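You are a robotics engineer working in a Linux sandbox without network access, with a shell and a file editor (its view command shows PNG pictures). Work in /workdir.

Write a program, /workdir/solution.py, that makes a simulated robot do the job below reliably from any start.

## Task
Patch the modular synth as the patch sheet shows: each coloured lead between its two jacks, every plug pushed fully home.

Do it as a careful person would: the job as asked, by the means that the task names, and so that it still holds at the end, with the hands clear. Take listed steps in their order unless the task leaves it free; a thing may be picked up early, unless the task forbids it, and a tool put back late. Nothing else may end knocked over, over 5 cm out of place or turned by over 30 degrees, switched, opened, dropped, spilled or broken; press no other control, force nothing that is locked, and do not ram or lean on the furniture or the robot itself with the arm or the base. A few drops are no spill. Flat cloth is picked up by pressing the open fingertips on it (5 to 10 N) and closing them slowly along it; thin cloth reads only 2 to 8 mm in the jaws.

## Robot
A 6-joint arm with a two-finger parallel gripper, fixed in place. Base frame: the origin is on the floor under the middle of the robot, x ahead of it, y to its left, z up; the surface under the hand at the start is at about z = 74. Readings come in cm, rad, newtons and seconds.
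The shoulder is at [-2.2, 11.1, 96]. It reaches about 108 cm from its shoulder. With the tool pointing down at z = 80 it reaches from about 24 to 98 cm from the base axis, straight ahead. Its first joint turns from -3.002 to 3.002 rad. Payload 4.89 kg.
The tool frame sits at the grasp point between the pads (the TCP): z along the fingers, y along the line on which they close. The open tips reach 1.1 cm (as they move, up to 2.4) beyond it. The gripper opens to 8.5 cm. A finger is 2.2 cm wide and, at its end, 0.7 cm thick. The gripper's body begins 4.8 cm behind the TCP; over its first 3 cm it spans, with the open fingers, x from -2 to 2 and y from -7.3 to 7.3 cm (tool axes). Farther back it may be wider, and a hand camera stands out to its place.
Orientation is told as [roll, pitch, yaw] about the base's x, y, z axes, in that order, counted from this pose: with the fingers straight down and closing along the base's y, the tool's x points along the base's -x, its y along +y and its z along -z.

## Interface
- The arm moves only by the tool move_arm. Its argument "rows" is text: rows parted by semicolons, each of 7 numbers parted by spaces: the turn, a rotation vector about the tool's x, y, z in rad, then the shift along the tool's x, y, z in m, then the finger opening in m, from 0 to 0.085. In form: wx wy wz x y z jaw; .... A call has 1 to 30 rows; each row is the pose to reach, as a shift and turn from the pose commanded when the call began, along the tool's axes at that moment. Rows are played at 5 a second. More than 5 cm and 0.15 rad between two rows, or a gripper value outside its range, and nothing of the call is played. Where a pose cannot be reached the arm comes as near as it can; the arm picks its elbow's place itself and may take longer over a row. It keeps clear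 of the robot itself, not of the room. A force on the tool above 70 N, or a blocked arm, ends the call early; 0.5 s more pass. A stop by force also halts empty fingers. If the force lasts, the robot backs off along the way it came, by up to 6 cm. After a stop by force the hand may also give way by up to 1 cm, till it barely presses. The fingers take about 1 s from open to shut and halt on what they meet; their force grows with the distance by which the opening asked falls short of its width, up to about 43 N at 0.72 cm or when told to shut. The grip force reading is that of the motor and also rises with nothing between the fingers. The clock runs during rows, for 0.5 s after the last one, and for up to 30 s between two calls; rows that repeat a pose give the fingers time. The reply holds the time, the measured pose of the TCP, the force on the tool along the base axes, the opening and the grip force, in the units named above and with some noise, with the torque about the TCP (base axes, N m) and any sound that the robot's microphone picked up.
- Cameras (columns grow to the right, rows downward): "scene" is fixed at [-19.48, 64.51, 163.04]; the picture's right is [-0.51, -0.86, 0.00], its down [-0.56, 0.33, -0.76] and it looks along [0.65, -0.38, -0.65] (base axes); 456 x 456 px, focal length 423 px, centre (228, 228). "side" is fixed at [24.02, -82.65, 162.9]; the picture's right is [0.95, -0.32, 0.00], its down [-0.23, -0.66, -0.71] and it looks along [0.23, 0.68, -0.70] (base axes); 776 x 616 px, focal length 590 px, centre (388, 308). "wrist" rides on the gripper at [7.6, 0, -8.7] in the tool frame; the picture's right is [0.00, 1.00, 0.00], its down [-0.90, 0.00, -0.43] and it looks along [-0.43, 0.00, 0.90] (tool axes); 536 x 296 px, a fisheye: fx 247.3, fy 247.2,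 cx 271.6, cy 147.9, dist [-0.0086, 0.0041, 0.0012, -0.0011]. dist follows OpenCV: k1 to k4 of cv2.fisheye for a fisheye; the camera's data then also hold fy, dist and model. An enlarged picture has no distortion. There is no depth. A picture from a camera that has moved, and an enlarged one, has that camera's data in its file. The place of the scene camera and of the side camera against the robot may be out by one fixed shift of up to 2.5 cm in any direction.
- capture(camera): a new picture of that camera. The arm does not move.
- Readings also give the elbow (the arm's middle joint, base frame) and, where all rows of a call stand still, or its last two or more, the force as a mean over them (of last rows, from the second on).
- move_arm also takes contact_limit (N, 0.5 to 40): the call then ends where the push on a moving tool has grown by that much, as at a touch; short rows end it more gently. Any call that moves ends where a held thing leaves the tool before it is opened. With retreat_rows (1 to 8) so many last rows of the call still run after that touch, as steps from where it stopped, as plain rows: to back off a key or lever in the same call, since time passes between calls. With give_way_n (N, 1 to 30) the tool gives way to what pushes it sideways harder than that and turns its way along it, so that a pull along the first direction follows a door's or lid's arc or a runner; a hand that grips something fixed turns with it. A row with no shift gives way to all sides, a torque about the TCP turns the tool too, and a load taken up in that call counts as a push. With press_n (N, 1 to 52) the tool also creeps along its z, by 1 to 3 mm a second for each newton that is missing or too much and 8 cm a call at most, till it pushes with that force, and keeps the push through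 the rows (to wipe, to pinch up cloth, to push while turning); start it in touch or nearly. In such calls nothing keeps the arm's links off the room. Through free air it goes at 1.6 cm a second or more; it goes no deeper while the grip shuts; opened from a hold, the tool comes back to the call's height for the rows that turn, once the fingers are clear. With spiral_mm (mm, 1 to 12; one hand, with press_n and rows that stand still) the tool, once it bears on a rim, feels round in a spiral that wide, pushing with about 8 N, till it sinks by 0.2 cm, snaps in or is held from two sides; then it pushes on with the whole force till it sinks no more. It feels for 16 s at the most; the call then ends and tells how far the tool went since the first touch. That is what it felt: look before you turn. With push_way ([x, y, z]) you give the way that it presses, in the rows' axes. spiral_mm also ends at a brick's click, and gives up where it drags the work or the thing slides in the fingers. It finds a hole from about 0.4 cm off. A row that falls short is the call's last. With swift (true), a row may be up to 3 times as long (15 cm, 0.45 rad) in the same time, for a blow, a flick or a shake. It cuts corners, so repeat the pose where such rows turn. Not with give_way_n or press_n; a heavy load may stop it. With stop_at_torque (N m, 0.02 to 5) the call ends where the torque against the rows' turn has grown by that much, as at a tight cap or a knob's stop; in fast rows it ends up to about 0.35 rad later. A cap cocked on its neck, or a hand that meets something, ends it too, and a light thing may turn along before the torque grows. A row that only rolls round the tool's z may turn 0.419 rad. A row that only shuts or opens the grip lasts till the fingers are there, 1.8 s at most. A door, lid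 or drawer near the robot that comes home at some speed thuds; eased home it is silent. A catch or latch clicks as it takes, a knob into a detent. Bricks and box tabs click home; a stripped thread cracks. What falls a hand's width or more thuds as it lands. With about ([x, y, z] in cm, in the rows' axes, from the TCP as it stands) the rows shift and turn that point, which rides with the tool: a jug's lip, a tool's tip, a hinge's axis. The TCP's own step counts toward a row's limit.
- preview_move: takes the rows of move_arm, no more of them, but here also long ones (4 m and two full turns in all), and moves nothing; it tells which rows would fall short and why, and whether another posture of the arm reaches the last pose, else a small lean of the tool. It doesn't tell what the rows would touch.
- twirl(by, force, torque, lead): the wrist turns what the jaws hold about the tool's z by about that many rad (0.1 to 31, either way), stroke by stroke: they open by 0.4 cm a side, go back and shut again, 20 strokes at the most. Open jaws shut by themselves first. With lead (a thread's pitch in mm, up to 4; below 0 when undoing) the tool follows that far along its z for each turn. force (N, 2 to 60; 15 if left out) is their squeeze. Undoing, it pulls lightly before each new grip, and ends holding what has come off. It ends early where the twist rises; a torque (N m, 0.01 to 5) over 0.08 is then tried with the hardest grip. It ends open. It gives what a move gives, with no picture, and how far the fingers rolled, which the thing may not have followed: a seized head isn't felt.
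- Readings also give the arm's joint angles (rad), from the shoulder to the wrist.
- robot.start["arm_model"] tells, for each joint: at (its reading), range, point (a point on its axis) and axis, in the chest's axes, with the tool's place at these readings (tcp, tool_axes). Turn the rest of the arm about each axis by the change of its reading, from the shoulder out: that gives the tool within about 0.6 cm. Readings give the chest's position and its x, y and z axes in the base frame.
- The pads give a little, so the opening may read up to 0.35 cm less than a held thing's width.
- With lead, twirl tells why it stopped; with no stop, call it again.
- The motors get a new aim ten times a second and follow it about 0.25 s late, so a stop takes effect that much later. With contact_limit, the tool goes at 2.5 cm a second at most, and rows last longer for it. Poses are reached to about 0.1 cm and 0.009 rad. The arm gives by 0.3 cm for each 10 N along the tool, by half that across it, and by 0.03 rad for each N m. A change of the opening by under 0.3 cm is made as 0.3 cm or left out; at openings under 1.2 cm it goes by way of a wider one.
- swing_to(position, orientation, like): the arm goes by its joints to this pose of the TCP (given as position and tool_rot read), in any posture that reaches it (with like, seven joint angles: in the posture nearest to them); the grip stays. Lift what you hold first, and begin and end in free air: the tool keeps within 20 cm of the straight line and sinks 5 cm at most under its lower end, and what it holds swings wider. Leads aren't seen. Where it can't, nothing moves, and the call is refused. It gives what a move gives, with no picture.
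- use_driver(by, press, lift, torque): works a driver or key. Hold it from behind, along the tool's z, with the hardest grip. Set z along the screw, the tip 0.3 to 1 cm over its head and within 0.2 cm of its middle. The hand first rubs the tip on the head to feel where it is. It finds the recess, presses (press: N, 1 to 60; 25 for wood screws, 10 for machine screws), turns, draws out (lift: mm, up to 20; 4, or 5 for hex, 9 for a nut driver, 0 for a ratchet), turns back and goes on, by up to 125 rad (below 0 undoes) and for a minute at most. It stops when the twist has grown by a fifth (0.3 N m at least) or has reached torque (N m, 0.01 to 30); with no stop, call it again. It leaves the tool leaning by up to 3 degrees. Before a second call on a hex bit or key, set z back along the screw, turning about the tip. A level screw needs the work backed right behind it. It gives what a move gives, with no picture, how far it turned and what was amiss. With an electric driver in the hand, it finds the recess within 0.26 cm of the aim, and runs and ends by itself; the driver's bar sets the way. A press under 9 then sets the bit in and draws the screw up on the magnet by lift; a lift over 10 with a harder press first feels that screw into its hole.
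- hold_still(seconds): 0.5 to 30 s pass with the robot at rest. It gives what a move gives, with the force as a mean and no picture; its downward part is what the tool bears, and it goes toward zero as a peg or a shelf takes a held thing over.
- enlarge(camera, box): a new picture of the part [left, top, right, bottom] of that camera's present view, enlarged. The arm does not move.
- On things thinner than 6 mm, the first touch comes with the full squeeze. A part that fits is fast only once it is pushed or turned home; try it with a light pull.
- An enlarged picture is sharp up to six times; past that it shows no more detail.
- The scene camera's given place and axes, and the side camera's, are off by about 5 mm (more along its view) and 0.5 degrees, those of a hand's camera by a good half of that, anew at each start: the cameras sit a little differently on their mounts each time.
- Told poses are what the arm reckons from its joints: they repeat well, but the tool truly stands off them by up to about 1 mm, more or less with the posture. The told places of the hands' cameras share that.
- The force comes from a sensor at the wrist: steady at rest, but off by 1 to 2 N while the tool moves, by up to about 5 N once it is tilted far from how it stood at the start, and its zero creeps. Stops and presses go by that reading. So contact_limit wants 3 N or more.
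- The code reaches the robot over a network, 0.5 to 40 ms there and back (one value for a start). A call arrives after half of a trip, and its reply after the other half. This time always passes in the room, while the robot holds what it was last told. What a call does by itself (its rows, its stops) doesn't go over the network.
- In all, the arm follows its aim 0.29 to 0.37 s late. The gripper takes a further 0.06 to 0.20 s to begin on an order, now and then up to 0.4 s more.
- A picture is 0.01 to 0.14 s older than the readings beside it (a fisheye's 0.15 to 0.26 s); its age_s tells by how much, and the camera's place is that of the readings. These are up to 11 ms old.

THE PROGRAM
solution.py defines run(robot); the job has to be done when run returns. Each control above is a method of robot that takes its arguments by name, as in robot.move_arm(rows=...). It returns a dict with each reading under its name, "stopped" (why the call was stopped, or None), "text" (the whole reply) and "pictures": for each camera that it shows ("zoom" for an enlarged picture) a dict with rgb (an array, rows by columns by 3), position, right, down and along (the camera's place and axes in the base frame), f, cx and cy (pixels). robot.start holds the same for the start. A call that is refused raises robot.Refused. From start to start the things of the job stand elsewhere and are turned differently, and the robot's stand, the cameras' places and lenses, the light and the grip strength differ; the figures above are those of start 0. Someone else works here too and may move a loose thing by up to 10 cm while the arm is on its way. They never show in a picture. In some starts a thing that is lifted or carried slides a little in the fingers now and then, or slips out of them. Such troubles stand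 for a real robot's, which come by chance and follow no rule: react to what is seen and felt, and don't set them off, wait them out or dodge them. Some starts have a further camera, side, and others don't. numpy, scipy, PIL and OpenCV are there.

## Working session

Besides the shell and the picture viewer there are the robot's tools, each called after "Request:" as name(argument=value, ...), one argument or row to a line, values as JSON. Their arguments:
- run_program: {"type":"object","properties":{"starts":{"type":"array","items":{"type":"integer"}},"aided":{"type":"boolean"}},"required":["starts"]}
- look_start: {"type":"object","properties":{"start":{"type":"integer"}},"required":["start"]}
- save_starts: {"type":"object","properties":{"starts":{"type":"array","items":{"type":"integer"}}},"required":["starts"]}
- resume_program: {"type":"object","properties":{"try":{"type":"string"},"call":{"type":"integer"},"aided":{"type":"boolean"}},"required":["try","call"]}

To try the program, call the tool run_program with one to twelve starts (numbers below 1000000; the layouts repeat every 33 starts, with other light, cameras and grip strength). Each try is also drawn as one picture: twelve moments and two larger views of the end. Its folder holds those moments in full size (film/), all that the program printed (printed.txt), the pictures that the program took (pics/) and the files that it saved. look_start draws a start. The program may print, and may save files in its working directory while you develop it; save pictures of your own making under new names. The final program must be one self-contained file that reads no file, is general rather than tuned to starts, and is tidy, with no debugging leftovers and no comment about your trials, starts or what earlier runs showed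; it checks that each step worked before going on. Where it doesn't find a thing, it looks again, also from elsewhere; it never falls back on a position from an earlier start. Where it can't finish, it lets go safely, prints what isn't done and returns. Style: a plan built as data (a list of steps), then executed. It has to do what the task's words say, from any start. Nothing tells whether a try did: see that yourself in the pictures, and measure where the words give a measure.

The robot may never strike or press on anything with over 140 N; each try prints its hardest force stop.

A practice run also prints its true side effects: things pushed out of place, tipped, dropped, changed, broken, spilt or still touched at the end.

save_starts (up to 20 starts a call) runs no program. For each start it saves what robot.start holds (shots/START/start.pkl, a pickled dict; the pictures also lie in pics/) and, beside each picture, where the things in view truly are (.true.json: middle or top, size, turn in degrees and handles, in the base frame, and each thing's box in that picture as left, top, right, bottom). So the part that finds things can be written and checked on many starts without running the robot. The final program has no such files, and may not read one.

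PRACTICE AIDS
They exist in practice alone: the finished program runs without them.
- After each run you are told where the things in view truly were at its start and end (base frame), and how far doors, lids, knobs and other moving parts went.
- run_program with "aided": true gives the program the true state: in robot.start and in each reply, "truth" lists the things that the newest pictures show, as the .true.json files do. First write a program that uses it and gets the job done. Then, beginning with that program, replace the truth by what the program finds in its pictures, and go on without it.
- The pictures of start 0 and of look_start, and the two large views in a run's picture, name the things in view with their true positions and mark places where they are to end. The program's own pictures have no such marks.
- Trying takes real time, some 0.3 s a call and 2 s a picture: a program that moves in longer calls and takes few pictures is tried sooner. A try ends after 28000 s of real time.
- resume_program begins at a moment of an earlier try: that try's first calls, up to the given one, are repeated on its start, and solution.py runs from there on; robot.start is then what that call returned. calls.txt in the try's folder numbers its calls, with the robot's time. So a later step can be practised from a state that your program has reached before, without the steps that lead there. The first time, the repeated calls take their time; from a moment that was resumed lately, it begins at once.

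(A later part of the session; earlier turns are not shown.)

View /workdir/mine/a.jpg

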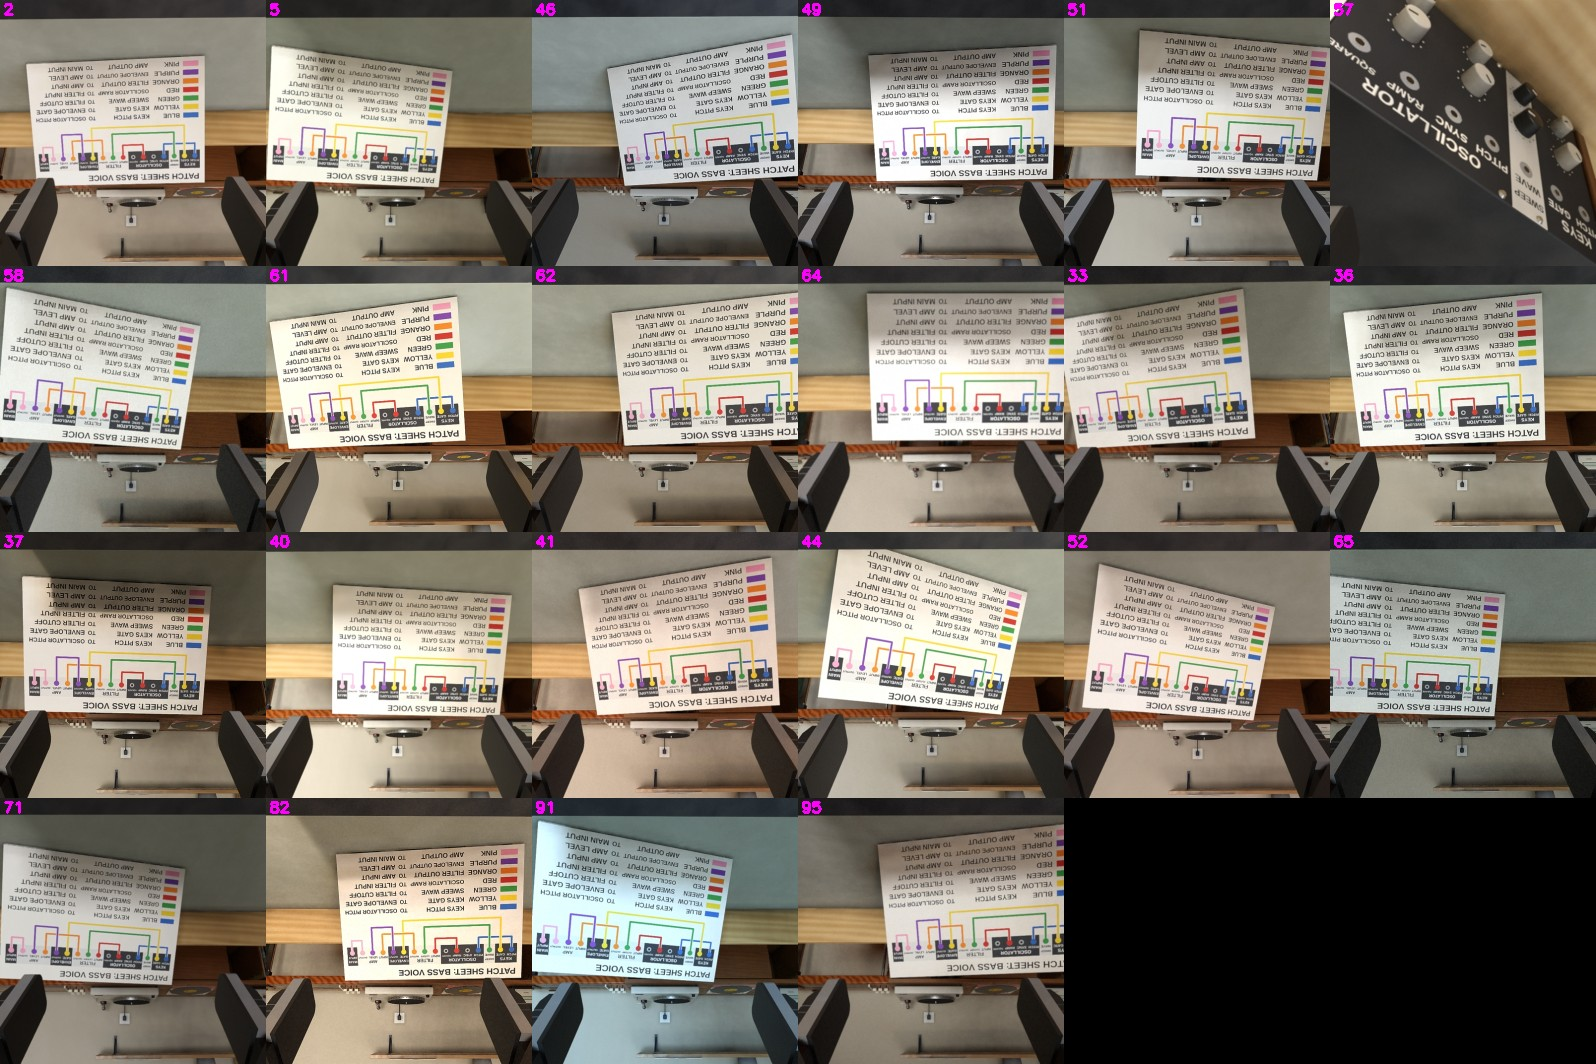

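```bash
cd /workdir && wc -l src/*.py devlog.py && cat src/a_geom.py src/b_synth.py
```

```text
  104 src/a_geom.py
  197 src/b_synth.py
  279 src/c_plug.py
   17 src/d_sheet.py
  139 src/e_hand.py
  638 src/f_job.py
   42 devlog.py
 1416 total
import functools
import itertools
from collections import Counter, namedtuple

import cv2
import numpy as np
from scipy import ndimage
from scipy.optimize import least_squares
from scipy.spatial import cKDTree
from scipy.spatial.transform import Rotation

UP = np.array([0.0, 0.0, 1.0])
TOOL_DOWN = np.diag([-1.0, 1.0, -1.0])
TABLE_Z, BOARD_Z = 74.0, 74.9
SYNTH_TOP_Z = 88.0
TOP_LENGTH, TOP_DEPTH = 43.0, 10.0
JACKS, JACK_PITCH, JACK_BELOW_TOP = 16, 2.65, 3.3


def unit(v):
    v = np.asarray(v, float)
    return v / np.linalg.norm(v, axis=-1, keepdims=True)


def heading(angle):
    return np.array([np.cos(angle), np.sin(angle), 0.0])


def bearing(v):
    return np.arctan2(v[1], v[0])


def wrap(angle):
    return (angle + np.pi) % (2 * np.pi) - np.pi


def tool_axes(yaw, lean=0.0):
    """Fingers down, camera trailing the heading yaw; lean tips the fingers forward along it."""
    return Rotation.from_euler("yz", [-lean, yaw]).as_matrix() @ TOOL_DOWN


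class View:
    """A picture with its camera, optionally corrected by a mounting error (shift, turn)."""

    def __init__(self, picture, mount=None):
        self.picture = picture
        self.rgb = picture["rgb"]
        self.position = np.array(picture["position"], float)
        self.axes = np.column_stack([picture["right"], picture["down"], picture["along"]])
        if mount is not None:
            self.position = self.position + self.axes @ mount[:3]
            self.axes = self.axes @ Rotation.from_rotvec(mount[3:]).as_matrix()
        self.focal = np.array([picture["f"], picture.get("fy", picture["f"])])
        self.centre = np.array([picture["cx"], picture["cy"]]) - 0.5
        self.dist = picture["dist"] if picture.get("model") == "fisheye" else None

    def project(self, points):
        q = (np.asarray(points, float) - self.position) @ self.axes
        if self.dist is None:
            return self.centre + self.focal * q[..., :2] / np.maximum(q[..., 2:], 1e-3)
        radius = np.hypot(q[..., :1], q[..., 1:2]) + 1e-9
        angle = np.arctan2(radius, q[..., 2:])
        bent = angle * (1 + sum(k * angle ** (2 * i + 2) for i, k in enumerate(self.dist)))
        return self.centre + self.focal * bent * q[..., :2] / radius

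    def ray(self, pixels):
        xy = (np.asarray(pixels, float) - self.centre) / self.focal
        return unit(np.concatenate([xy, np.ones_like(xy[..., :1])], -1)) @ self.axes.T

    def sample(self, points, image=None):
        """The picture's values at a grid of points in space, and where it shows them."""
        image = self.rgb if image is None else image
        uv = self.project(points).astype(np.float32)
        height, width = image.shape[:2]
        seen = (uv[..., 0] >= 0) & (uv[..., 0] <= width - 1) & (uv[..., 1] >= 0) & (uv[..., 1] <= height - 1)
        return cv2.remap(image, uv[..., 0], uv[..., 1], cv2.INTER_LINEAR, borderMode=cv2.BORDER_REPLICATE), seen


def grid(origin, across, down, width, height, step):
    """Points on a plane, as an image whose columns run along `across` and rows along `down`."""
    columns, rows = np.meshgrid(np.arange(0, width, step), np.arange(0, height, step))
    return np.asarray(origin, float) + columns[..., None] * np.asarray(across) + rows[..., None] * np.asarray(down)


class Panel:
    """The synth's front: the middle of the jack row and the way into the jacks."""

    def __init__(self, middle, yaw):
        self.middle, self.yaw = np.array(middle, float), yaw
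        self.inward = heading(yaw)
        self.right = heading(yaw - np.pi / 2)

    def point(self, right, out, up=0.0):
        return self.middle + right * self.right - out * self.inward + up * UP

    def local(self, points):
        offset = np.asarray(points) - self.middle
        return np.stack([offset @ self.right, -offset @ self.inward, offset[..., 2]], -1)

    def offset(self, jack):
        return (jack - (JACKS - 1) / 2) * JACK_PITCH

    def jack(self, jack, out=0.0):
        return self.point(self.offset(jack), out)


def synth_candidates(views, count=4):
    """Rough panel poses, best first, from the synth's dark top against the bright bench."""
    points = grid([-60, -120, SYNTH_TOP_Z], [1, 0, 0], [0, 1, 0], 190, 240, 1.0)
    total, weight = np.zeros(points.shape[:2]), np.zeros(points.shape[:2])
    for view in views:
        smooth = cv2.GaussianBlur(view.rgb, (0, 0), 1.0).astype(np.float32)
        rgb, seen = view.sample(points, smooth)
        value = rgb.max(-1)
        colourful = (value - rgb.min(-1)) / (value + 20)
        bright = np.percentile(smooth.max(-1), 75)
        total += seen * np.clip((0.75 - value / bright) * 6, 0, 1) * np.clip((0.4 - colourful) * 6, 0, 1)
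        weight += seen
    reach = np.hypot(points[..., 0], points[..., 1])
    dark = np.where(weight > 0, total / np.maximum(weight, 1), 0.4).astype(np.float32)
    x, y = np.meshgrid(np.arange(-32, 33), np.arange(-32, 33))
    yaws = np.radians(np.arange(0, 180, 2))
    scores = []
    for yaw in yaws:
        depth, length = np.abs(x * np.cos(yaw) + y * np.sin(yaw)), np.abs(y * np.cos(yaw) - x * np.sin(yaw))
        outside = np.maximum(depth - TOP_DEPTH / 2, length - TOP_LENGTH / 2)
        top, rim = np.clip(0.5 - outside, 0, 1), np.clip(outside, 0, 1) * np.clip(6 - outside, 0, 1)
        score = cv2.filter2D(dark, -1, (top / top.sum() - rim / rim.sum()).astype(np.float32))
        scores.append(np.where((reach > 40) & (reach < 105), score, -1))
    best, best_yaw = np.max(scores, 0), np.argmax(scores, 0)
    panels = []
    for _ in range(count):
        cell = np.unravel_index(best.argmax(), best.shape)
        centre, yaw = points[cell], yaws[best_yaw[cell]]
        if heading(yaw) @ centre < 0:
            yaw -= np.pi
        panels.append(Panel(centre - heading(yaw) * TOP_DEPTH / 2 - JACK_BELOW_TOP * UP, yaw))
        best[np.linalg.norm(points - centre, axis=-1) < 15] = -1
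    return panels


def peak_offset(scores, row, column):
    """Where, as columns and rows from that cell, a parabola through its neighbours has its top."""
    lines = scores[row, column - 1:column + 2], scores[row - 1:row + 2, column]
    return np.array([(after - before) / (2 * (2 * peak - before - after) + 1e-9) for before, peak, after in lines])


def jack_spots(view, panel, step, span=8.0):
    """Pixels where the view shows a ring round a dark hole, with their match scores."""
    half = JACKS * JACK_PITCH / 2 + span
    points = grid(panel.point(-half, 0, span), panel.right, -UP, 2 * half, 2 * span, step)
    grey = cv2.cvtColor(view.rgb, cv2.COLOR_RGB2GRAY).astype(np.float32)
    front, seen = view.sample(points, cv2.GaussianBlur(grey, (0, 0), 0.7))
    size = int(0.5 / step)
    radius = np.hypot(*np.meshgrid(*[np.arange(-size, size + 1) * step] * 2))
    ring = np.clip((radius - 0.21) / (2 * step) + 0.5, 0, 1).astype(np.float32)
    disc = (radius < 0.44).astype(np.float32)
    kernel = disc * (ring - (ring * disc).sum() / disc.sum())
    mean = cv2.filter2D(front, -1, disc / disc.sum())
    spread = np.sqrt(np.maximum(cv2.filter2D(front ** 2, -1, disc / disc.sum()) - mean ** 2, 0) + 9)
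    match = cv2.filter2D(front, -1, kernel) / (spread * np.sqrt(disc.sum() * (kernel ** 2).sum()))
    match *= ndimage.minimum_filter(seen, 2 * size + 1, mode="constant")
    spots, scores = [], []
    for row, column in np.argwhere((match > 0.72) & (match == ndimage.maximum_filter(match, size))):
        spots.append(points[row, column] + step * peak_offset(match, row, column) @ [panel.right, -UP])
        scores.append(match[row, column])
    return np.reshape(spots, (-1, 3)), np.array(scores)


def fit_panel(sightings, panel, mount, free_mount=False):
    """Least squares over (picture, jack numbers, pixels); gives the panel, the mount and the rms miss."""
    def unpack(x):
        return Panel(x[:3], x[3]), (x[4:] if free_mount else mount)

    def misses(x):
        trial, trial_mount = unpack(x)
        parts = []
        for picture, jacks, pixels in sightings:
            view = View(picture, trial_mount)
            places = trial.middle + np.outer(trial.offset(jacks), trial.right)
            reach = np.linalg.norm(places - view.position, axis=1, keepdims=True)
            parts.append(((view.project(places) - pixels) / view.focal * reach).ravel())
        return np.concatenate(parts)

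    def residuals(x):
        prior = x[4:] / np.repeat([0.3, 0.006], 3) * 0.03 if free_mount else []
        return np.concatenate([misses(x), prior])

    first = np.concatenate([panel.middle, [panel.yaw], mount if free_mount else []])
    best = least_squares(residuals, first, loss="soft_l1", f_scale=0.05, x_scale="jac").x
    return *unpack(best), np.sqrt(np.mean(misses(best) ** 2))


def jack_order(points, tolerance):
    """The points that stand in a row as the jacks do, from the first to the last jack, and their jack numbers."""
    best, numbers = [], []
    for first in points:
        for last in points[points[:, 0] > first[0] + 20 * tolerance]:
            along = unit(last - first)
            in_line = np.abs((points - first) @ [-along[1], along[0]]) < tolerance
            row = np.flatnonzero(in_line & (points[:, 0] >= first[0]) & (points[:, 0] <= last[0]))
            if len(row) <= max(len(best), 0.7 * JACKS):
                continue
            row = row[np.argsort(points[row, 0])]
            gaps = np.diff(points[row, 0])
            steps = np.round(gaps / np.median(gaps))
            if steps.min() < 1 or steps.sum() != JACKS - 1:
                continue
            slots = np.concatenate([[0], np.cumsum(steps)]).astype(int)
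            uneven = np.polyval(np.polyfit(slots, points[row, 0], 2), slots) - points[row, 0]
            if np.abs(uneven).max() < 0.2 * np.median(gaps):
                best, numbers = row, slots
    return best, numbers


def find_jack_row(view, panel):
    """The panel from one view of the whole row of jacks, or None."""
    spots, _ = jack_spots(view, panel, 0.07)
    row, jacks = jack_order(panel.local(spots)[:, [0, 2]], 0.2)
    if len(row) == 0:
        return None
    found, _, miss = fit_panel([(view.picture, jacks, view.project(spots[row]))], panel, None)
    return found if miss < 0.08 and abs(found.middle[2] - panel.middle[2]) < 4 else None


def sight_jacks(view, panel, tolerance):
    """(picture, jack numbers, pixels) for the jacks that the view shows near their expected places."""
    spots, scores = jack_spots(view, panel, 0.03, span=tolerance + 0.6)
    local = panel.local(spots)
    jacks = np.round(local[:, 0] / JACK_PITCH + (JACKS - 1) / 2)
    miss = np.column_stack([local[:, 0] - panel.offset(jacks), local[:, 2]])
    good = (np.linalg.norm(miss, axis=1) < tolerance) & (jacks >= 0) & (jacks < JACKS) & (scores > 0.8)
    if good.any():
        good &= np.linalg.norm(miss - np.median(miss[good], axis=0), axis=1) < 0.35
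    return view.picture, jacks[good], view.project(spots[good])


class PanelPrint:
    """The lettering above the jacks, by which the synth is followed while its jacks fill up."""

    STEP, HALF_LENGTH, LOW, HIGH, PATCH = 0.05, 21.0, 0.6, 3.0, 3.0

    def __init__(self, views, panel):
        images, seen = zip(*[self.front(view, panel, 0.0) for view in views])
        rights = np.arange(images[0].shape[1]) * self.STEP - self.HALF_LENGTH
        nearness = [mask / (1 + np.abs(rights - panel.local(view.position)[0])) for view, mask in zip(views, seen)]
        self.image = np.choose(np.argmax(nearness, 0), images)

    def front(self, view, panel, margin):
        corner = panel.point(-self.HALF_LENGTH - margin, 0, self.HIGH + margin)
        size = 2 * (self.HALF_LENGTH + margin) - self.STEP / 2, self.HIGH - self.LOW + 2 * margin - self.STEP / 2
        grey = np.log(cv2.cvtColor(view.rgb, cv2.COLOR_RGB2GRAY).astype(np.float32) + 40)
        image, seen = view.sample(grid(corner, panel.right, -UP, *size, self.STEP), grey)
        return cv2.GaussianBlur(image, (0, 0), 1.2) - cv2.GaussianBlur(image, (0, 0), 6), seen

    def matches(self, view, panel, margin):
        """Places on the panel (right, up) and the rays along which the view sees them."""
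        image, seen = self.front(view, panel, margin)
        width, spare = round(self.PATCH / self.STEP), round(2 * margin / self.STEP)
        places, found = [], []
        for column in range(0, self.image.shape[1] - width + 1, width // 2):
            window = slice(column, column + width + spare)
            if not seen[seen.shape[0] // 2, window][spare // 2:spare // 2 + width].all():
                continue
            score = cv2.matchTemplate(image[:, window], self.image[:, column:column + width], cv2.TM_CCOEFF_NORMED)
            row, across = np.unravel_index(score.argmax(), score.shape)
            if score.max() > 0.6 and 0 < row < spare and 0 < across < spare:
                shift = (peak_offset(score, row, across) + [across, row]) * self.STEP - margin
                places.append([column * self.STEP + self.PATCH / 2 - self.HALF_LENGTH, (self.LOW + self.HIGH) / 2])
                found.append(panel.point(places[-1][0] + shift[0], 0, places[-1][1] - shift[1]))
        return np.reshape(places, (-1, 2)), unit(np.reshape(found, (-1, 3)) - view.position)

    def follow(self, views, panel):
        """The panel as it stands in these views, or None if its lettering is not near the place given."""
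        for margin in (2.0, 0.4):
            sightings = [(view.position, *self.matches(view, panel, margin)) for view in views]

            def moved(x):
                return Panel(panel.point(x[0], x[1]), panel.yaw + x[2])

            def misses(x):
                trial = moved(x)
                return np.vstack([np.cross(trial.middle + places @ [trial.right, UP] - eye, rays)
                                  for eye, places, rays in sightings])

            change = np.zeros(3)
            for scale in (0.3, 0.03):
                change = least_squares(lambda x: np.append(misses(x), x * [0.003, 0.003, 0.5]), change, loss="cauchy",
                                       f_scale=scale, x_scale=[1, 1, 0.05]).x
            agreed = np.linalg.norm(misses(change), axis=1) < 0.08 + margin / 10
            if agreed.sum() < max(4, 0.6 * len(agreed)):
                return None
            panel = moved(change)
        return panel

    def search(self, view, panel):
        """The panel, if the view shows its lettering anywhere within a hand's width of the place given."""
        moves = itertools.product(np.arange(-12, 13, 3), np.arange(-12, 13, 2), np.radians(np.arange(-24, 25, 6)))
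        trials = [Panel(panel.point(right, out), panel.yaw + turn) for right, out, turn in moves]
        trials.sort(key=lambda trial: -len(self.matches(view, trial, 2.0)[0]))
        return next(filter(None, (self.follow([view], trial) for trial in trials[:10])), None)
```

```bash
cd /workdir && cat src/c_plug.py src/d_sheet.py
```

```text
# Colours as red, green and blue against the strongest of the three.
COLOURS = {
    "blue": (0.35, 0.59, 1.0), "yellow": (1.0, 0.87, 0.2), "green": (0.48, 1.0, 0.48), "red": (1.0, 0.27, 0.23),
    "orange": (1.0, 0.58, 0.19), "purple": (0.78, 0.45, 1.0), "pink": (1.0, 0.62, 0.74),
}
BENCH_COLOURS = [(1.0, 0.85, 0.64), (1.0, 0.9, 0.72), (1.0, 0.96, 0.86), (0.97, 1.0, 0.93), (0.88, 0.95, 1.0)]
SHADED_WOOD = (1.0, 0.8, 0.53)
COLOUR_STEP = 3
EDGE_SOFT = 15
CONTRASTS = np.array([[1.5, 0.0, 0.15], [-1.5, 1.0, 0.15], [0.0, -1.0, 0.15]])

# A plug along its axis, counted from the barrel's front face: pin, barrel, then a tapering sleeve.
PIN_LENGTH, BARREL_LENGTH, BARREL_RADIUS = 1.4, 2.6, 0.475
SLEEVE_LENGTH, SLEEVE_RADII, CABLE_RADIUS = 1.1, (0.39, 0.27), 0.2


class Plug:
    """The middle of the barrel's front face and the way the pin points."""

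    def __init__(self, face, axis):
        self.face, self.axis = np.array(face, float), unit(axis)
        self.yaw, self.rise = bearing(self.axis), np.arcsin(self.axis[2])
        self.middle = self.at(-BARREL_LENGTH / 2)

    def at(self, along):
        return self.face + np.multiply.outer(along, self.axis)


@functools.cache
def colour_tables():
    """For each lead colour, a table over RGB: 1 where a pixel looks like it in any light, 0 where it doesn't."""
    size = 255 // COLOUR_STEP + 1

    def distances(tints, darkest, brightest, sheen=0.0):
        shades = np.ones((size,) * 3, bool)
        light = np.arange(darkest, brightest)[:, None]
        for tint in np.array(tints):
            for white in np.linspace(0, sheen, 16):
                rgb = light * (tint + white * np.clip(light / 200, 1, 2) * (1 - tint))
                shades[tuple((np.minimum(rgb, 253) // COLOUR_STEP).astype(int).T)] = False
        return COLOUR_STEP * ndimage.distance_transform_edt(shades).astype(np.float32)

    def nearer(own, other):
        tolerance = 10 + 0.2 * COLOUR_STEP * np.indices(own.shape).max(0)
        margin = np.clip(0.5 + (other - own) / (other + own + 6), 0, 1)
        return (margin * np.clip(2 - 1.5 * own / tolerance, 0, 1)).astype(np.float32)

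    away = {name: distances([tint], 35, 450 if name == "pink" else 330, 0.17) for name, tint in COLOURS.items()}
    bench = np.minimum(distances(BENCH_COLOURS, 0, 340), distances([SHADED_WOOD], 0, 230))
    tables = {name: nearer(own, np.min([bench] + [away[rival] for rival in away if rival != name], 0))
              for name, own in away.items()}
    return tables | {None: nearer(np.min(list(away.values()), 0), bench)}


def colour_map(view, colour=None):
    """How much each pixel looks like the lead of that colour (or like any lead), blurred rim included."""
    shades = tuple(np.moveaxis(cv2.GaussianBlur(view.rgb, (0, 0), 0.6) // COLOUR_STEP, -1, 0))
    tables = colour_tables()
    return np.minimum(tables[None][shades], cv2.dilate(tables[colour][shades], np.ones((3, 3), np.uint8)))


def plan_view(view, colour, points):
    """At a grid of points: how much they look like the colour, and the sharp edges there as double-angle vectors."""
    evidence, seen = view.sample(points, colour_map(view, colour))
    tints = view.sample(points, cv2.GaussianBlur(view.rgb, (0, 0), 0.6))[0] @ CONTRASTS
    sharp = cv2.GaussianBlur(tints, (0, 0), 0.5) - cv2.GaussianBlur(tints, (0, 0), 2.0)
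    down, across = np.gradient(sharp, axis=(0, 1))
    edges = ((across + 1j * down) ** 2).sum(-1)
    edges /= np.abs(edges) + EDGE_SOFT
    return np.dstack([evidence, edges.real, edges.imag]).astype(np.float32) * seen[..., None]


def spot_plugs(view, colour, centre, size, height):
    """(score, plug) for each plug of that colour lying level at about that height, best first."""
    step = 0.08
    points = grid([centre[0] - size / 2, centre[1] - size / 2, height], [1, 0, 0], [0, 1, 0], size, size, step)
    plan = plan_view(view, colour, points)
    share, around = cv2.blur(plan[..., 0], (13, 13)), cv2.blur(plan[..., 0], (41, 41))
    cells = np.argwhere((share > 0.15) & (around < 0.65))[:, ::-1]
    if len(cells) == 0:
        return []
    cells = cells[np.argsort(-share[cells[:, 1], cells[:, 0]])[:20000]].astype(np.float32)

    def read(alongs, asides, yaw):
        """The mean of the colour, and of the edges that run along the heading, at those places on a plug."""
        places = np.add.outer(alongs, 1j * np.array(asides)).ravel() * np.exp(1j * yaw) / step
        probes = cells[:, None] + np.column_stack([places.real, places.imag]).astype(np.float32)
        level, *edge = cv2.reduce(cv2.remap(plan, probes, None, cv2.INTER_LINEAR), 1, cv2.REDUCE_AVG)[:, 0].T
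        return level, -edge[0] * np.cos(2 * yaw) - edge[1] * np.sin(2 * yaw)

    yaws = np.radians(np.arange(0, 360, 5))
    barrel, pin = np.linspace(-1.0, 1.0, 5), [1.7, 2.0, 2.3]
    scores = []
    for yaw in yaws:
        edges = [read(barrel, [BARREL_RADIUS], yaw)[1], read(barrel, [-BARREL_RADIUS], yaw)[1],
                 read([-1.7, -1.9, -2.1], [-0.33, 0.33], yaw)[1], read(pin, [-0.16, 0.16], yaw)[1],
                 -read([1.3, 1.4], [-0.3, 0.3], yaw)[1]]
        shape = 0.7 * np.mean(edges, 0) + 0.3 * np.min(edges[:2], 0)
        flanks = [read(barrel, [aside], yaw)[0] for aside in (-0.3, 0.3)]
        neck = read([-1.6, -2.0, -2.4, -2.8], [0], yaw)[0]
        outside = np.max([read(np.subtract(pin, 0.1), [-0.3, 0, 0.3], yaw)[0],
                          *[read(np.linspace(-2.4, 1, 5), [aside], yaw)[0] for aside in (-0.72, 0.72)]], 0)
        tinted = np.clip(np.minimum(np.mean(flanks, 0), 0.25 + 2 * neck) - outside, 0, 1)
        solid = np.clip(np.min([*flanks, neck], 0) - outside, 0, 1)
        scores.append(0.7 * shape * np.sqrt(tinted) + 0.3 * solid)
    best, best_yaw = np.max(scores, 0), yaws[np.argmax(scores, 0)]
    places, found = points[0, 0] + step * np.pad(cells, ((0, 0), (0, 1))), []
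    while best.max() > 0.1 and len(found) < 6:
        index = best.argmax()
        axis = heading(best_yaw[index])
        found.append((best[index], Plug(places[index] + axis * BARREL_LENGTH / 2, axis)))
        best[np.linalg.norm(places - places[index], axis=1) < 0.9] = 0
    return found


def outline(plug, eye):
    """Points on the plug's outline as seen from the eye, and the outward direction at each."""
    sight = unit(plug.middle - eye)
    side = unit(np.cross(plug.axis, sight))
    ahead = unit(np.cross(sight, side))
    barrel = np.linspace(-0.25, 0.25 - BARREL_LENGTH, 8)
    sleeve = np.linspace(0.35, 0.85, 3)
    along = np.concatenate([barrel, -BARREL_LENGTH - sleeve * SLEEVE_LENGTH])
    radii = np.concatenate([np.full(8, BARREL_RADIUS), np.interp(sleeve, [0, 1], SLEEVE_RADII)])
    points = [plug.at(along) + sign * radii[:, None] * side for sign in (1, -1)]
    normals = [np.tile(sign * side, (len(along), 1)) for sign in (1, -1)]
    bulge = np.cross(side, plug.axis)
    bulge *= np.sign(bulge @ ahead)
    across = np.array([-0.7, -0.6, -0.5, 0.5, 0.6, 0.7])[:, None]
    points.append(plug.face + BARREL_RADIUS * (across * side + np.sqrt(1 - across ** 2) * bulge))
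    normals.append(np.tile(ahead, (len(across), 1)))
    return np.vstack(points), np.vstack(normals)


def edge_offsets(view, evidence, points, normals, reach):
    """How far out along each normal there is a sharp edge, best one that the colour ends at, and how clear it is."""
    step = 0.015
    offsets = np.arange(-reach - 0.2, reach + 0.2, step)
    probes = points[:, None] + offsets[None, :, None] * normals[:, None]
    tints = view.sample(probes)[0] @ CONTRASTS

    def slope(profile, blur):
        return ndimage.gaussian_filter1d(profile, blur / step, axis=1, order=1) * blur / step * np.sqrt(2 * np.pi)

    fine, coarse = (np.linalg.norm(slope(tints, blur), axis=2) for blur in (0.035, 0.1))
    sharp = np.maximum(fine - 0.35 * coarse, 0)
    ending = np.maximum(-slope(view.sample(probes, evidence)[0], 0.06), 0)
    strength = sharp / (sharp + 15) * (0.4 + ending) * (np.abs(offsets) <= reach)
    peak = (strength * (1 - 0.3 * np.abs(offsets) / reach)).argmax(1)
    weight = (sharp * (np.abs(offsets - offsets[peak, None]) < 0.08)) ** 3
    return (weight * offsets).sum(1) / (weight.sum(1) + 1e-12), strength.max(1)


def fit_plug(views, colour, plug, reaches=(0.3, 0.2, 0.15, 0.12)):
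    """Fit the plug's outline to several views; gives the plug and, for each view, the share of it that matched."""
    maps = [colour_map(view, colour) for view in views]
    for reach in reaches:
        side = unit(np.cross(UP, plug.axis))
        lift = np.cross(plug.axis, side)
        edges = []
        for view, evidence in zip(views, maps):
            points, normals = outline(plug, view.position)
            offsets, clarity = edge_offsets(view, evidence, points, normals, reach)
            edges.append((view.position, unit(points + offsets[:, None] * normals - view.position), normals, clarity > 0.1))

        def moved(x):
            axis = unit(plug.axis + x[3] * side + x[4] * lift)
            return Plug(plug.middle + x[:3] + axis * BARREL_LENGTH / 2, axis)

        def misses(x):
            parts = []
            for eye, rays, normals, clear in edges:
                points = outline(moved(x), eye)[0] - eye
                parts.append(((points - rays * (points * rays).sum(1)[:, None]) * normals).sum(1) * clear)
            return np.array(parts)

        change = least_squares(lambda x: np.append(misses(x), x * [0.02, 0.02, 0.02, 0.05, 0.05]), np.zeros(5),
                               loss="cauchy", f_scale=reach / 5).x
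        matched = (np.abs(misses(change)) < 0.06) & [edge[3] for edge in edges]
        plug = moved(change)
    return plug, matched.mean(1)


def plug_contrast(view, evidence, plug):
    """How clearly the view shows the plug's outline just there."""
    return np.sqrt(edge_offsets(view, evidence, *outline(plug, view.position), 0.03)[1]).mean()


def has_colour(views, plug, colour):
    """Whether much of the plug is of that colour, and less of it of any other."""
    shades = []
    for view in views:
        points, normals = outline(plug, view.position)
        shades.append(view.sample(np.stack([points - depth * normals for depth in (0.12, 0.25, 0.4)]))[0])
    shades = tuple(np.reshape(shades, (-1, 3)).T // COLOUR_STEP)
    shares = {name: colour_tables()[name][shades].mean() for name in COLOURS}
    return shares[colour] >= max(0.12, *shares.values())


def place_plugs(views, colour, centre, size):
    """The plugs of that colour, lying at about the centre's height, that a pair of views agrees on; best first."""
    maps = [colour_map(view, colour) for view in views]
    guesses = [(score, first, guess) for first, view in enumerate(views)
               for score, guess in spot_plugs(view, colour, centre, size, centre[2])[:4] if score > 0.17]
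    fits = []
    for _, first, guess in sorted(guesses, key=lambda entry: -entry[0])[:6]:
        eye, sight = views[first].position, guess.face - views[first].position
        trials = [Plug(eye + sight * (z - eye[2]) / sight[2], guess.axis) for z in centre[2] + np.arange(-1.4, 4, 0.2)]
        guess = max(trials, key=lambda trial: plug_contrast(views[first - 1], maps[first - 1], trial))
        fits.append(fit_plug(views, colour, guess))
    plugs = []
    for plug, matches in sorted(fits, key=lambda fit: -fit[1].mean()):
        new = all(np.linalg.norm(plug.middle - other.middle) > 0.9 and np.linalg.norm(
            np.cross(plug.middle - other.middle, other.axis)) > 0.6 for other in plugs)
        if matches.mean() > 0.86 and new and plug.middle[2] > TABLE_Z and has_colour(views, plug, colour):
            plug.m = matches  # dev
            plugs.append(plug)
    return plugs


def jack_gap(views, colour, jack, inward):
    """How far the plug of that colour in the jack stands out from the panel; None if there is none."""
    fits = []
    for out in (0.06, 0.35, 0.65, 1.0):
        plug, matches = fit_plug(views, colour, Plug(jack - out * inward, inward), (0.2, 0.13, 0.1))
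        gap = (jack - plug.face) @ inward
        if np.linalg.norm(plug.face + gap * inward - jack) < 0.5 and matches.mean() > 0.8:
            fits.append((matches.mean() - 0.15 * (gap < -0.08), gap, plug))
    _, gap, plug = max(fits, key=lambda fit: fit[0], default=(0, None, None))
    return gap if fits and has_colour(views, plug, colour) else None


def plug_ends(view, colour, plug):
    """Where along its supposed axis a view from behind shows the barrel's face and the sleeve's end, or None."""
    step, ahead = 0.02, 1.4
    side = unit(np.cross(plug.axis, plug.middle - view.position))
    top = np.cross(plug.axis, side)
    evidence = colour_map(view, colour)
    along = ahead - np.arange(0, 6.6, step)
    body, _ = view.sample(grid(plug.at(ahead) - 0.6 * side, side, -plug.axis, 1.2, 6.6, step), evidence)
    crest, _ = view.sample(grid(plug.at(ahead) + BARREL_RADIUS * top - 0.1 * side, side, -plug.axis, 0.2, 6.6, step),
                           evidence)
    window = np.concatenate([np.ones(8), [0], -np.ones(8)]) / 8
    begins = np.convolve(crest.mean(1), window, "same") * (along > -1.2)
    widths = (body > 0.5).sum(1) * step
    narrows = -np.convolve(widths, window, "same") * (np.abs(widths - CABLE_RADIUS - SLEEVE_RADII[1]) < 0.1)
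    face = along[begins.argmax()]
    narrows *= np.abs(along - face + BARREL_LENGTH + SLEEVE_LENGTH) < 0.7
    narrows[-10:] = 0
    if begins.max() < 0.25:
        return None
    return plug.at(face) + BARREL_RADIUS * top, plug.at(along[narrows.argmax()]) if narrows.max() > 0.06 else None


def lead_points(views, colour, centre, half):
    """Points in space where all the views show the lead of that colour (or any lead)."""
    maps = [colour_map(view, colour) for view in views]
    found = []
    for z in np.arange(TABLE_Z + 0.1, SYNTH_TOP_Z + 2, 0.2):
        points = grid([centre[0] - half, centre[1] - half, z], [1, 0, 0], [0, 1, 0], 2 * half, 2 * half, 0.15)
        levels = [np.multiply(*view.sample(points, evidence)) for view, evidence in zip(views, maps)]
        found.append(points[np.min(levels, 0) > 0.5])
    return np.vstack(found)


def cable_pieces(points):
    """(middle, heading) of the straight and level pieces of a cable, from points on it."""
    tree, pieces = cKDTree(points), []
    for seed in points[np.unique(np.round(points / 0.7), axis=0, return_index=True)[1]]:
        near = points[tree.query_ball_point(seed, 1.5)]
        if len(near) >= 20:
            spread, directions = np.linalg.eigh(np.cov(near.T))
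            way = directions[:, 2]
            aside = np.std(near @ unit(np.cross(UP, way) + 1e-9))
            if spread[2] > 0.45 and aside < 0.17 and np.std(near[:, 2]) < 0.55 and abs(way[2]) < 0.45:
                pieces.append((near.mean(0), bearing(way)))
    return pieces


def read_patches(view, right):
    """{colour: its two jacks} from the sheet's row of coloured dots, or None; `right` is the sheet's right."""
    disc = cv2.getStructuringElement(cv2.MORPH_ELLIPSE, (5, 5))
    solid = np.array([cv2.GaussianBlur(cv2.erode(colour_map(view, colour), disc), (0, 0), 1.5) for colour in COLOURS])
    dots = solid.max(0)
    labels, count = ndimage.label((dots > 0.25) & (dots > 0.7 * ndimage.maximum_filter(dots, 11)))
    small = [index for index, box in enumerate(ndimage.find_objects(labels), 1) if max(labels[box].shape) < 15]
    if not 2 <= len(small) <= 200:
        return None
    pixels = np.array(ndimage.center_of_mass(dots, labels, small))[:, ::-1]
    row, jacks = jack_order(pixels * np.sign(view.axes[:, 0] @ right), 3.0)
    patches = {}
    for (x, y), jack in zip(np.round(pixels[row]).astype(int), jacks):
        patches.setdefault(list(COLOURS)[solid[:, y, x].argmax()], []).append(int(jack))
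    return patches if patches and all(len(ends) == 2 for ends in patches.values()) else None
```

```bash
cd /workdir && cat src/e_hand.py devlog.py
```

```text
CAMERA_PLACE = np.array([7.65, 0.0, -8.7])
CAMERA_LOOK = np.array([-0.43, 0.0, 0.903])
SHOULDER = np.array([6.0, 0.0, 96.0])
WRIST_LINKS = (13.3, 10.0, 24.2)
LONGEST_STRETCH, WRIST_RANGE = 80.6, 2.93
OPEN = 8.5


class Trouble(Exception):
    """A step did not work out."""


def stretch(position, axes):
    """How far the wrist stands from the shoulder, in the arm's plane, with the tool at that pose."""
    wrist = position - WRIST_LINKS[2] * axes[:, 2] - SHOULDER
    aside = heading(bearing(wrist) - np.arcsin(min(WRIST_LINKS[0] / np.hypot(*wrist[:2]), 1)) + np.pi / 2)
    return np.linalg.norm(wrist - WRIST_LINKS[1] * unit(np.cross(axes[:, 2], aside)) - WRIST_LINKS[0] * aside)


def reaching_axes(position, yaw, lean):
    """The tool's axes, tipped away from the robot as far as it takes to reach the position."""
    hinge = unit(np.cross(position - SHOULDER, UP))
    for tilt in np.radians(np.arange(0, 61, 1)):
        axes = Rotation.from_rotvec(tilt * hinge).as_matrix() @ tool_axes(yaw, lean)
        if stretch(position, axes) <= LONGEST_STRETCH:
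            break
    return axes


def wrist_turn(position, yaw):
    """How far the hand is turned away from the arm's own direction."""
    offset = position - SHOULDER
    return wrap(yaw - bearing(offset) + np.arcsin(min(WRIST_LINKS[0] / np.hypot(*offset[:2]), 1)))


class Hand:
    """Moves the gripper by position, heading and lean, and looks through its camera."""

    def __init__(self, robot):
        self.robot = robot
        self.mount = np.zeros(6)
        self.jaw = OPEN
        self.note(robot.start)
        self.yaw, self.lean = bearing(self.axes[:, 1]) - np.pi / 2, 0.0
        self.first_pose = self.position, self.axes

    def note(self, reply):
        self.reply = reply
        self.position = np.array(reply["position"], float)
        self.axes = Rotation.from_euler("xyz", reply["tool_rot"]).as_matrix() @ TOOL_DOWN
        self.force = np.array(reply.get("mean force", reply["wrist_force"]), float)
        self.width = reply["grip_width"]
        return reply["stopped"]

    def send(self, rows, **options):
        """Play (turn, shift) rows given in the tool's axes; tells why the arm stopped early, if it did."""
        text = "; ".join(" ".join(f"{value:.6f}" for value in (*turn, *np.divide(shift, 100), self.jaw / 100))
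                         for turn, shift in rows)
        return self.note(self.robot.move_arm(rows=text, **{name: value for name, value in options.items() if value}))

    def route(self, goals, step, turn):
        """Poses along straight legs through the goals, turning the way that the wrist's range allows."""
        corners = [np.array([*self.position, wrist_turn(self.position, self.yaw), self.lean])]
        corners += [np.array([*position, wrist_turn(position, yaw), lean]) for position, yaw, lean in goals]
        poses = []
        for start, end in zip(corners, corners[1:]):
            count = int(np.ceil(max(np.linalg.norm((end - start)[:3]) / step, np.hypot(*(end - start)[3:]) / turn, 0.1)))
            for between in np.linspace(start, end, count + 1)[1:]:
                poses.append((between[:3], between[3] - wrist_turn(between[:3], 0.0), between[4]))
        return poses

    def through(self, goals, step=4.0, turn=0.11, settle=2, **options):
        """Go through (position, yaw, lean) goals; tells why the arm stopped early, if it did."""
        poses = self.route(goals, step, turn)
        poses += poses[-1:] * settle
        while poses:
            rows, last = [], Rotation.identity()
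            while poses and len(rows) < 30:
                position, yaw, lean = poses[0]
                wanted = Rotation.from_matrix(self.axes.T @ reaching_axes(position, yaw, lean))
                change = (last.inv() * wanted).as_rotvec()
                part = min(1.0, 0.14 / (np.linalg.norm(change) + 1e-9))
                last = last * Rotation.from_rotvec(part * change)
                rows.append((last.as_rotvec(), (position - self.position) @ self.axes))
                if part == 1.0:
                    poses.pop(0)
            stopped = self.send(rows, **options)
            self.yaw, self.lean = yaw, lean
            if not stopped and np.linalg.norm(self.position - position) > 0.9:
                log("SHORT", self.position, position, self.reply["text"][:400])  # dev
                stopped = "the arm fell short"
            if stopped:
                self.yaw = bearing(self.axes[:, 1]) - np.pi / 2
                self.lean = np.arcsin(np.clip(-self.axes[2, 0], -1, 1))
                return stopped
        return None

    def go(self, position, yaw=None, lean=None, **options):
        return self.through([(position, self.yaw if yaw is None else yaw, self.lean if lean is None else lean)],
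                            **options)

    def nudge(self, shift, rows=1, **options):
        """Shift the aim, whatever the arm has given under load, and let the force settle."""
        parts = [*np.arange(1, rows + 1) / rows, 1, 1]
        return self.send([(np.zeros(3), part * np.asarray(shift) @ self.axes) for part in parts], **options)

    def twist(self, shift, pivot, angle):
        """Shift the aim while rolling to and fro about the line along the tool's x through the pivot."""
        swings = [0.5, 1, 1, 0.3, -0.4, -1, -1, -0.3, 0.4, 1, 1, 0.3, -0.4, -1, -1, -0.5, 0, 0, 0]
        rows = []
        for index, swing in enumerate(swings):
            roll = Rotation.from_rotvec([swing * angle, 0, 0])
            rows.append((roll.as_rotvec(), pivot - roll.apply(pivot) + min((index + 3) / 14, 1) * shift @ self.axes))
        return self.send(rows)

    def set_jaw(self, opening):
        self.jaw = opening
        return self.nudge(np.zeros(3))

    def aim_camera(self, target, distance, yaw, lean):
        """The pose from which the camera looks straight at the target."""
        axes = tool_axes(yaw, lean)
        return target - axes @ (CAMERA_PLACE + distance * CAMERA_LOOK), yaw, lean

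    def look(self):
        return View(self.robot.capture(camera="wrist")["pictures"]["wrist"], self.mount)

    def zoom(self, points):
        """An enlarged picture that holds the points."""
        lens = View(self.robot.start["pictures"]["wrist"], self.mount)
        position, axes = self.first_pose
        pixels = lens.project(position + (np.asarray(points) - self.position) @ self.axes @ axes.T)
        size = lens.rgb.shape[1::-1]
        low = np.clip(pixels.min(0), 0, np.subtract(size, 30))
        high = np.clip(pixels.max(0), low + 30, size)
        box = [int(round(value)) for value in (*low, *high)]
        return View(self.robot.enlarge(camera="wrist", box=box)["pictures"]["zoom"], self.mount)


import pickle
KEPT = []; TRACE = []
def _fmt(x):
    if isinstance(x, (np.ndarray, list, tuple)): return "[" + " ".join(_fmt(v) for v in x) + "]"
    return f"{x:.2f}" if isinstance(x, (float, np.floating)) else str(x)
def log(*a):
    open("log.txt", "a").write(" ".join(_fmt(x) for x in a) + "\n")
def trace(gap, f): TRACE.append(f"{gap:.2f}:{f[0]:.0f},{f[1]:.1f},{f[2]:.0f}")
def traced():
    t = " ".join(TRACE); TRACE.clear(); return t
def keep(name, views, job):
    p = job.panel
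    pics = [dict(v.picture, rgb=cv2.imencode(".png", v.rgb)[1]) for v in views]
    KEPT.append(dict(name=name, pics=pics, panel=p and (p.middle, p.yaw), mount=job.hand.mount, pose=(job.hand.position, job.hand.axes),
                     grip=job.grip and (job.grip.face, job.grip.axis), gaps=dict(job.gaps), places=dict(job.places), jaw=job.hand.jaw))
    log("#", len(KEPT) - 1, name, job.hand.reply["clock"], "call", job.robot.calls)
def snap(name, job, R=50):
    P = job.panel.point(0, 5, 0); v = View(job.robot.start["pictures"]["scene"]); uv = v.project(P)
    r = R * v.focal[0] / np.linalg.norm(P - v.position); h, w = v.rgb.shape[:2]
    box = [int(max(uv[0] - r, 0)), int(max(uv[1] - r, 0)), int(min(uv[0] + r, w)), int(min(uv[1] + r, h))]
    keep(name, [View(job.robot.enlarge(camera="scene", box=box)["pictures"]["zoom"])], job)
def final(job):
    log("FINAL", *[(j, job.gaps[j]) for j in sorted(job.gaps)])
    keep("end", [job.look_from(job.hand.aim_camera(job.panel.point(0, 5), 36, job.panel.yaw, -0.1), square(job.panel.point(0, 5), 22))], job)
class GiveUp(Exception): pass
TROUBLES = []
def give_up(job):
    TROUBLES.append(1)
    if len(TROUBLES) >= 8 or job.hand.reply["clock"] > 2000: raise GiveUp
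class Counted:
    def __init__(self, robot): self.robot, self.calls, self.start, self.Refused = robot, 0, robot.start, robot.Refused
    def __getattr__(self, name):
        def call(**k):
            r = getattr(self.robot, name)(**k); self.calls += 1; return r
        return call
_run = run
def run(robot):
    try: _run(Counted(robot))
    except GiveUp: print('gave up (dev)')
    finally: pickle.dump(KEPT, open("kept.pkl", "wb"))
```

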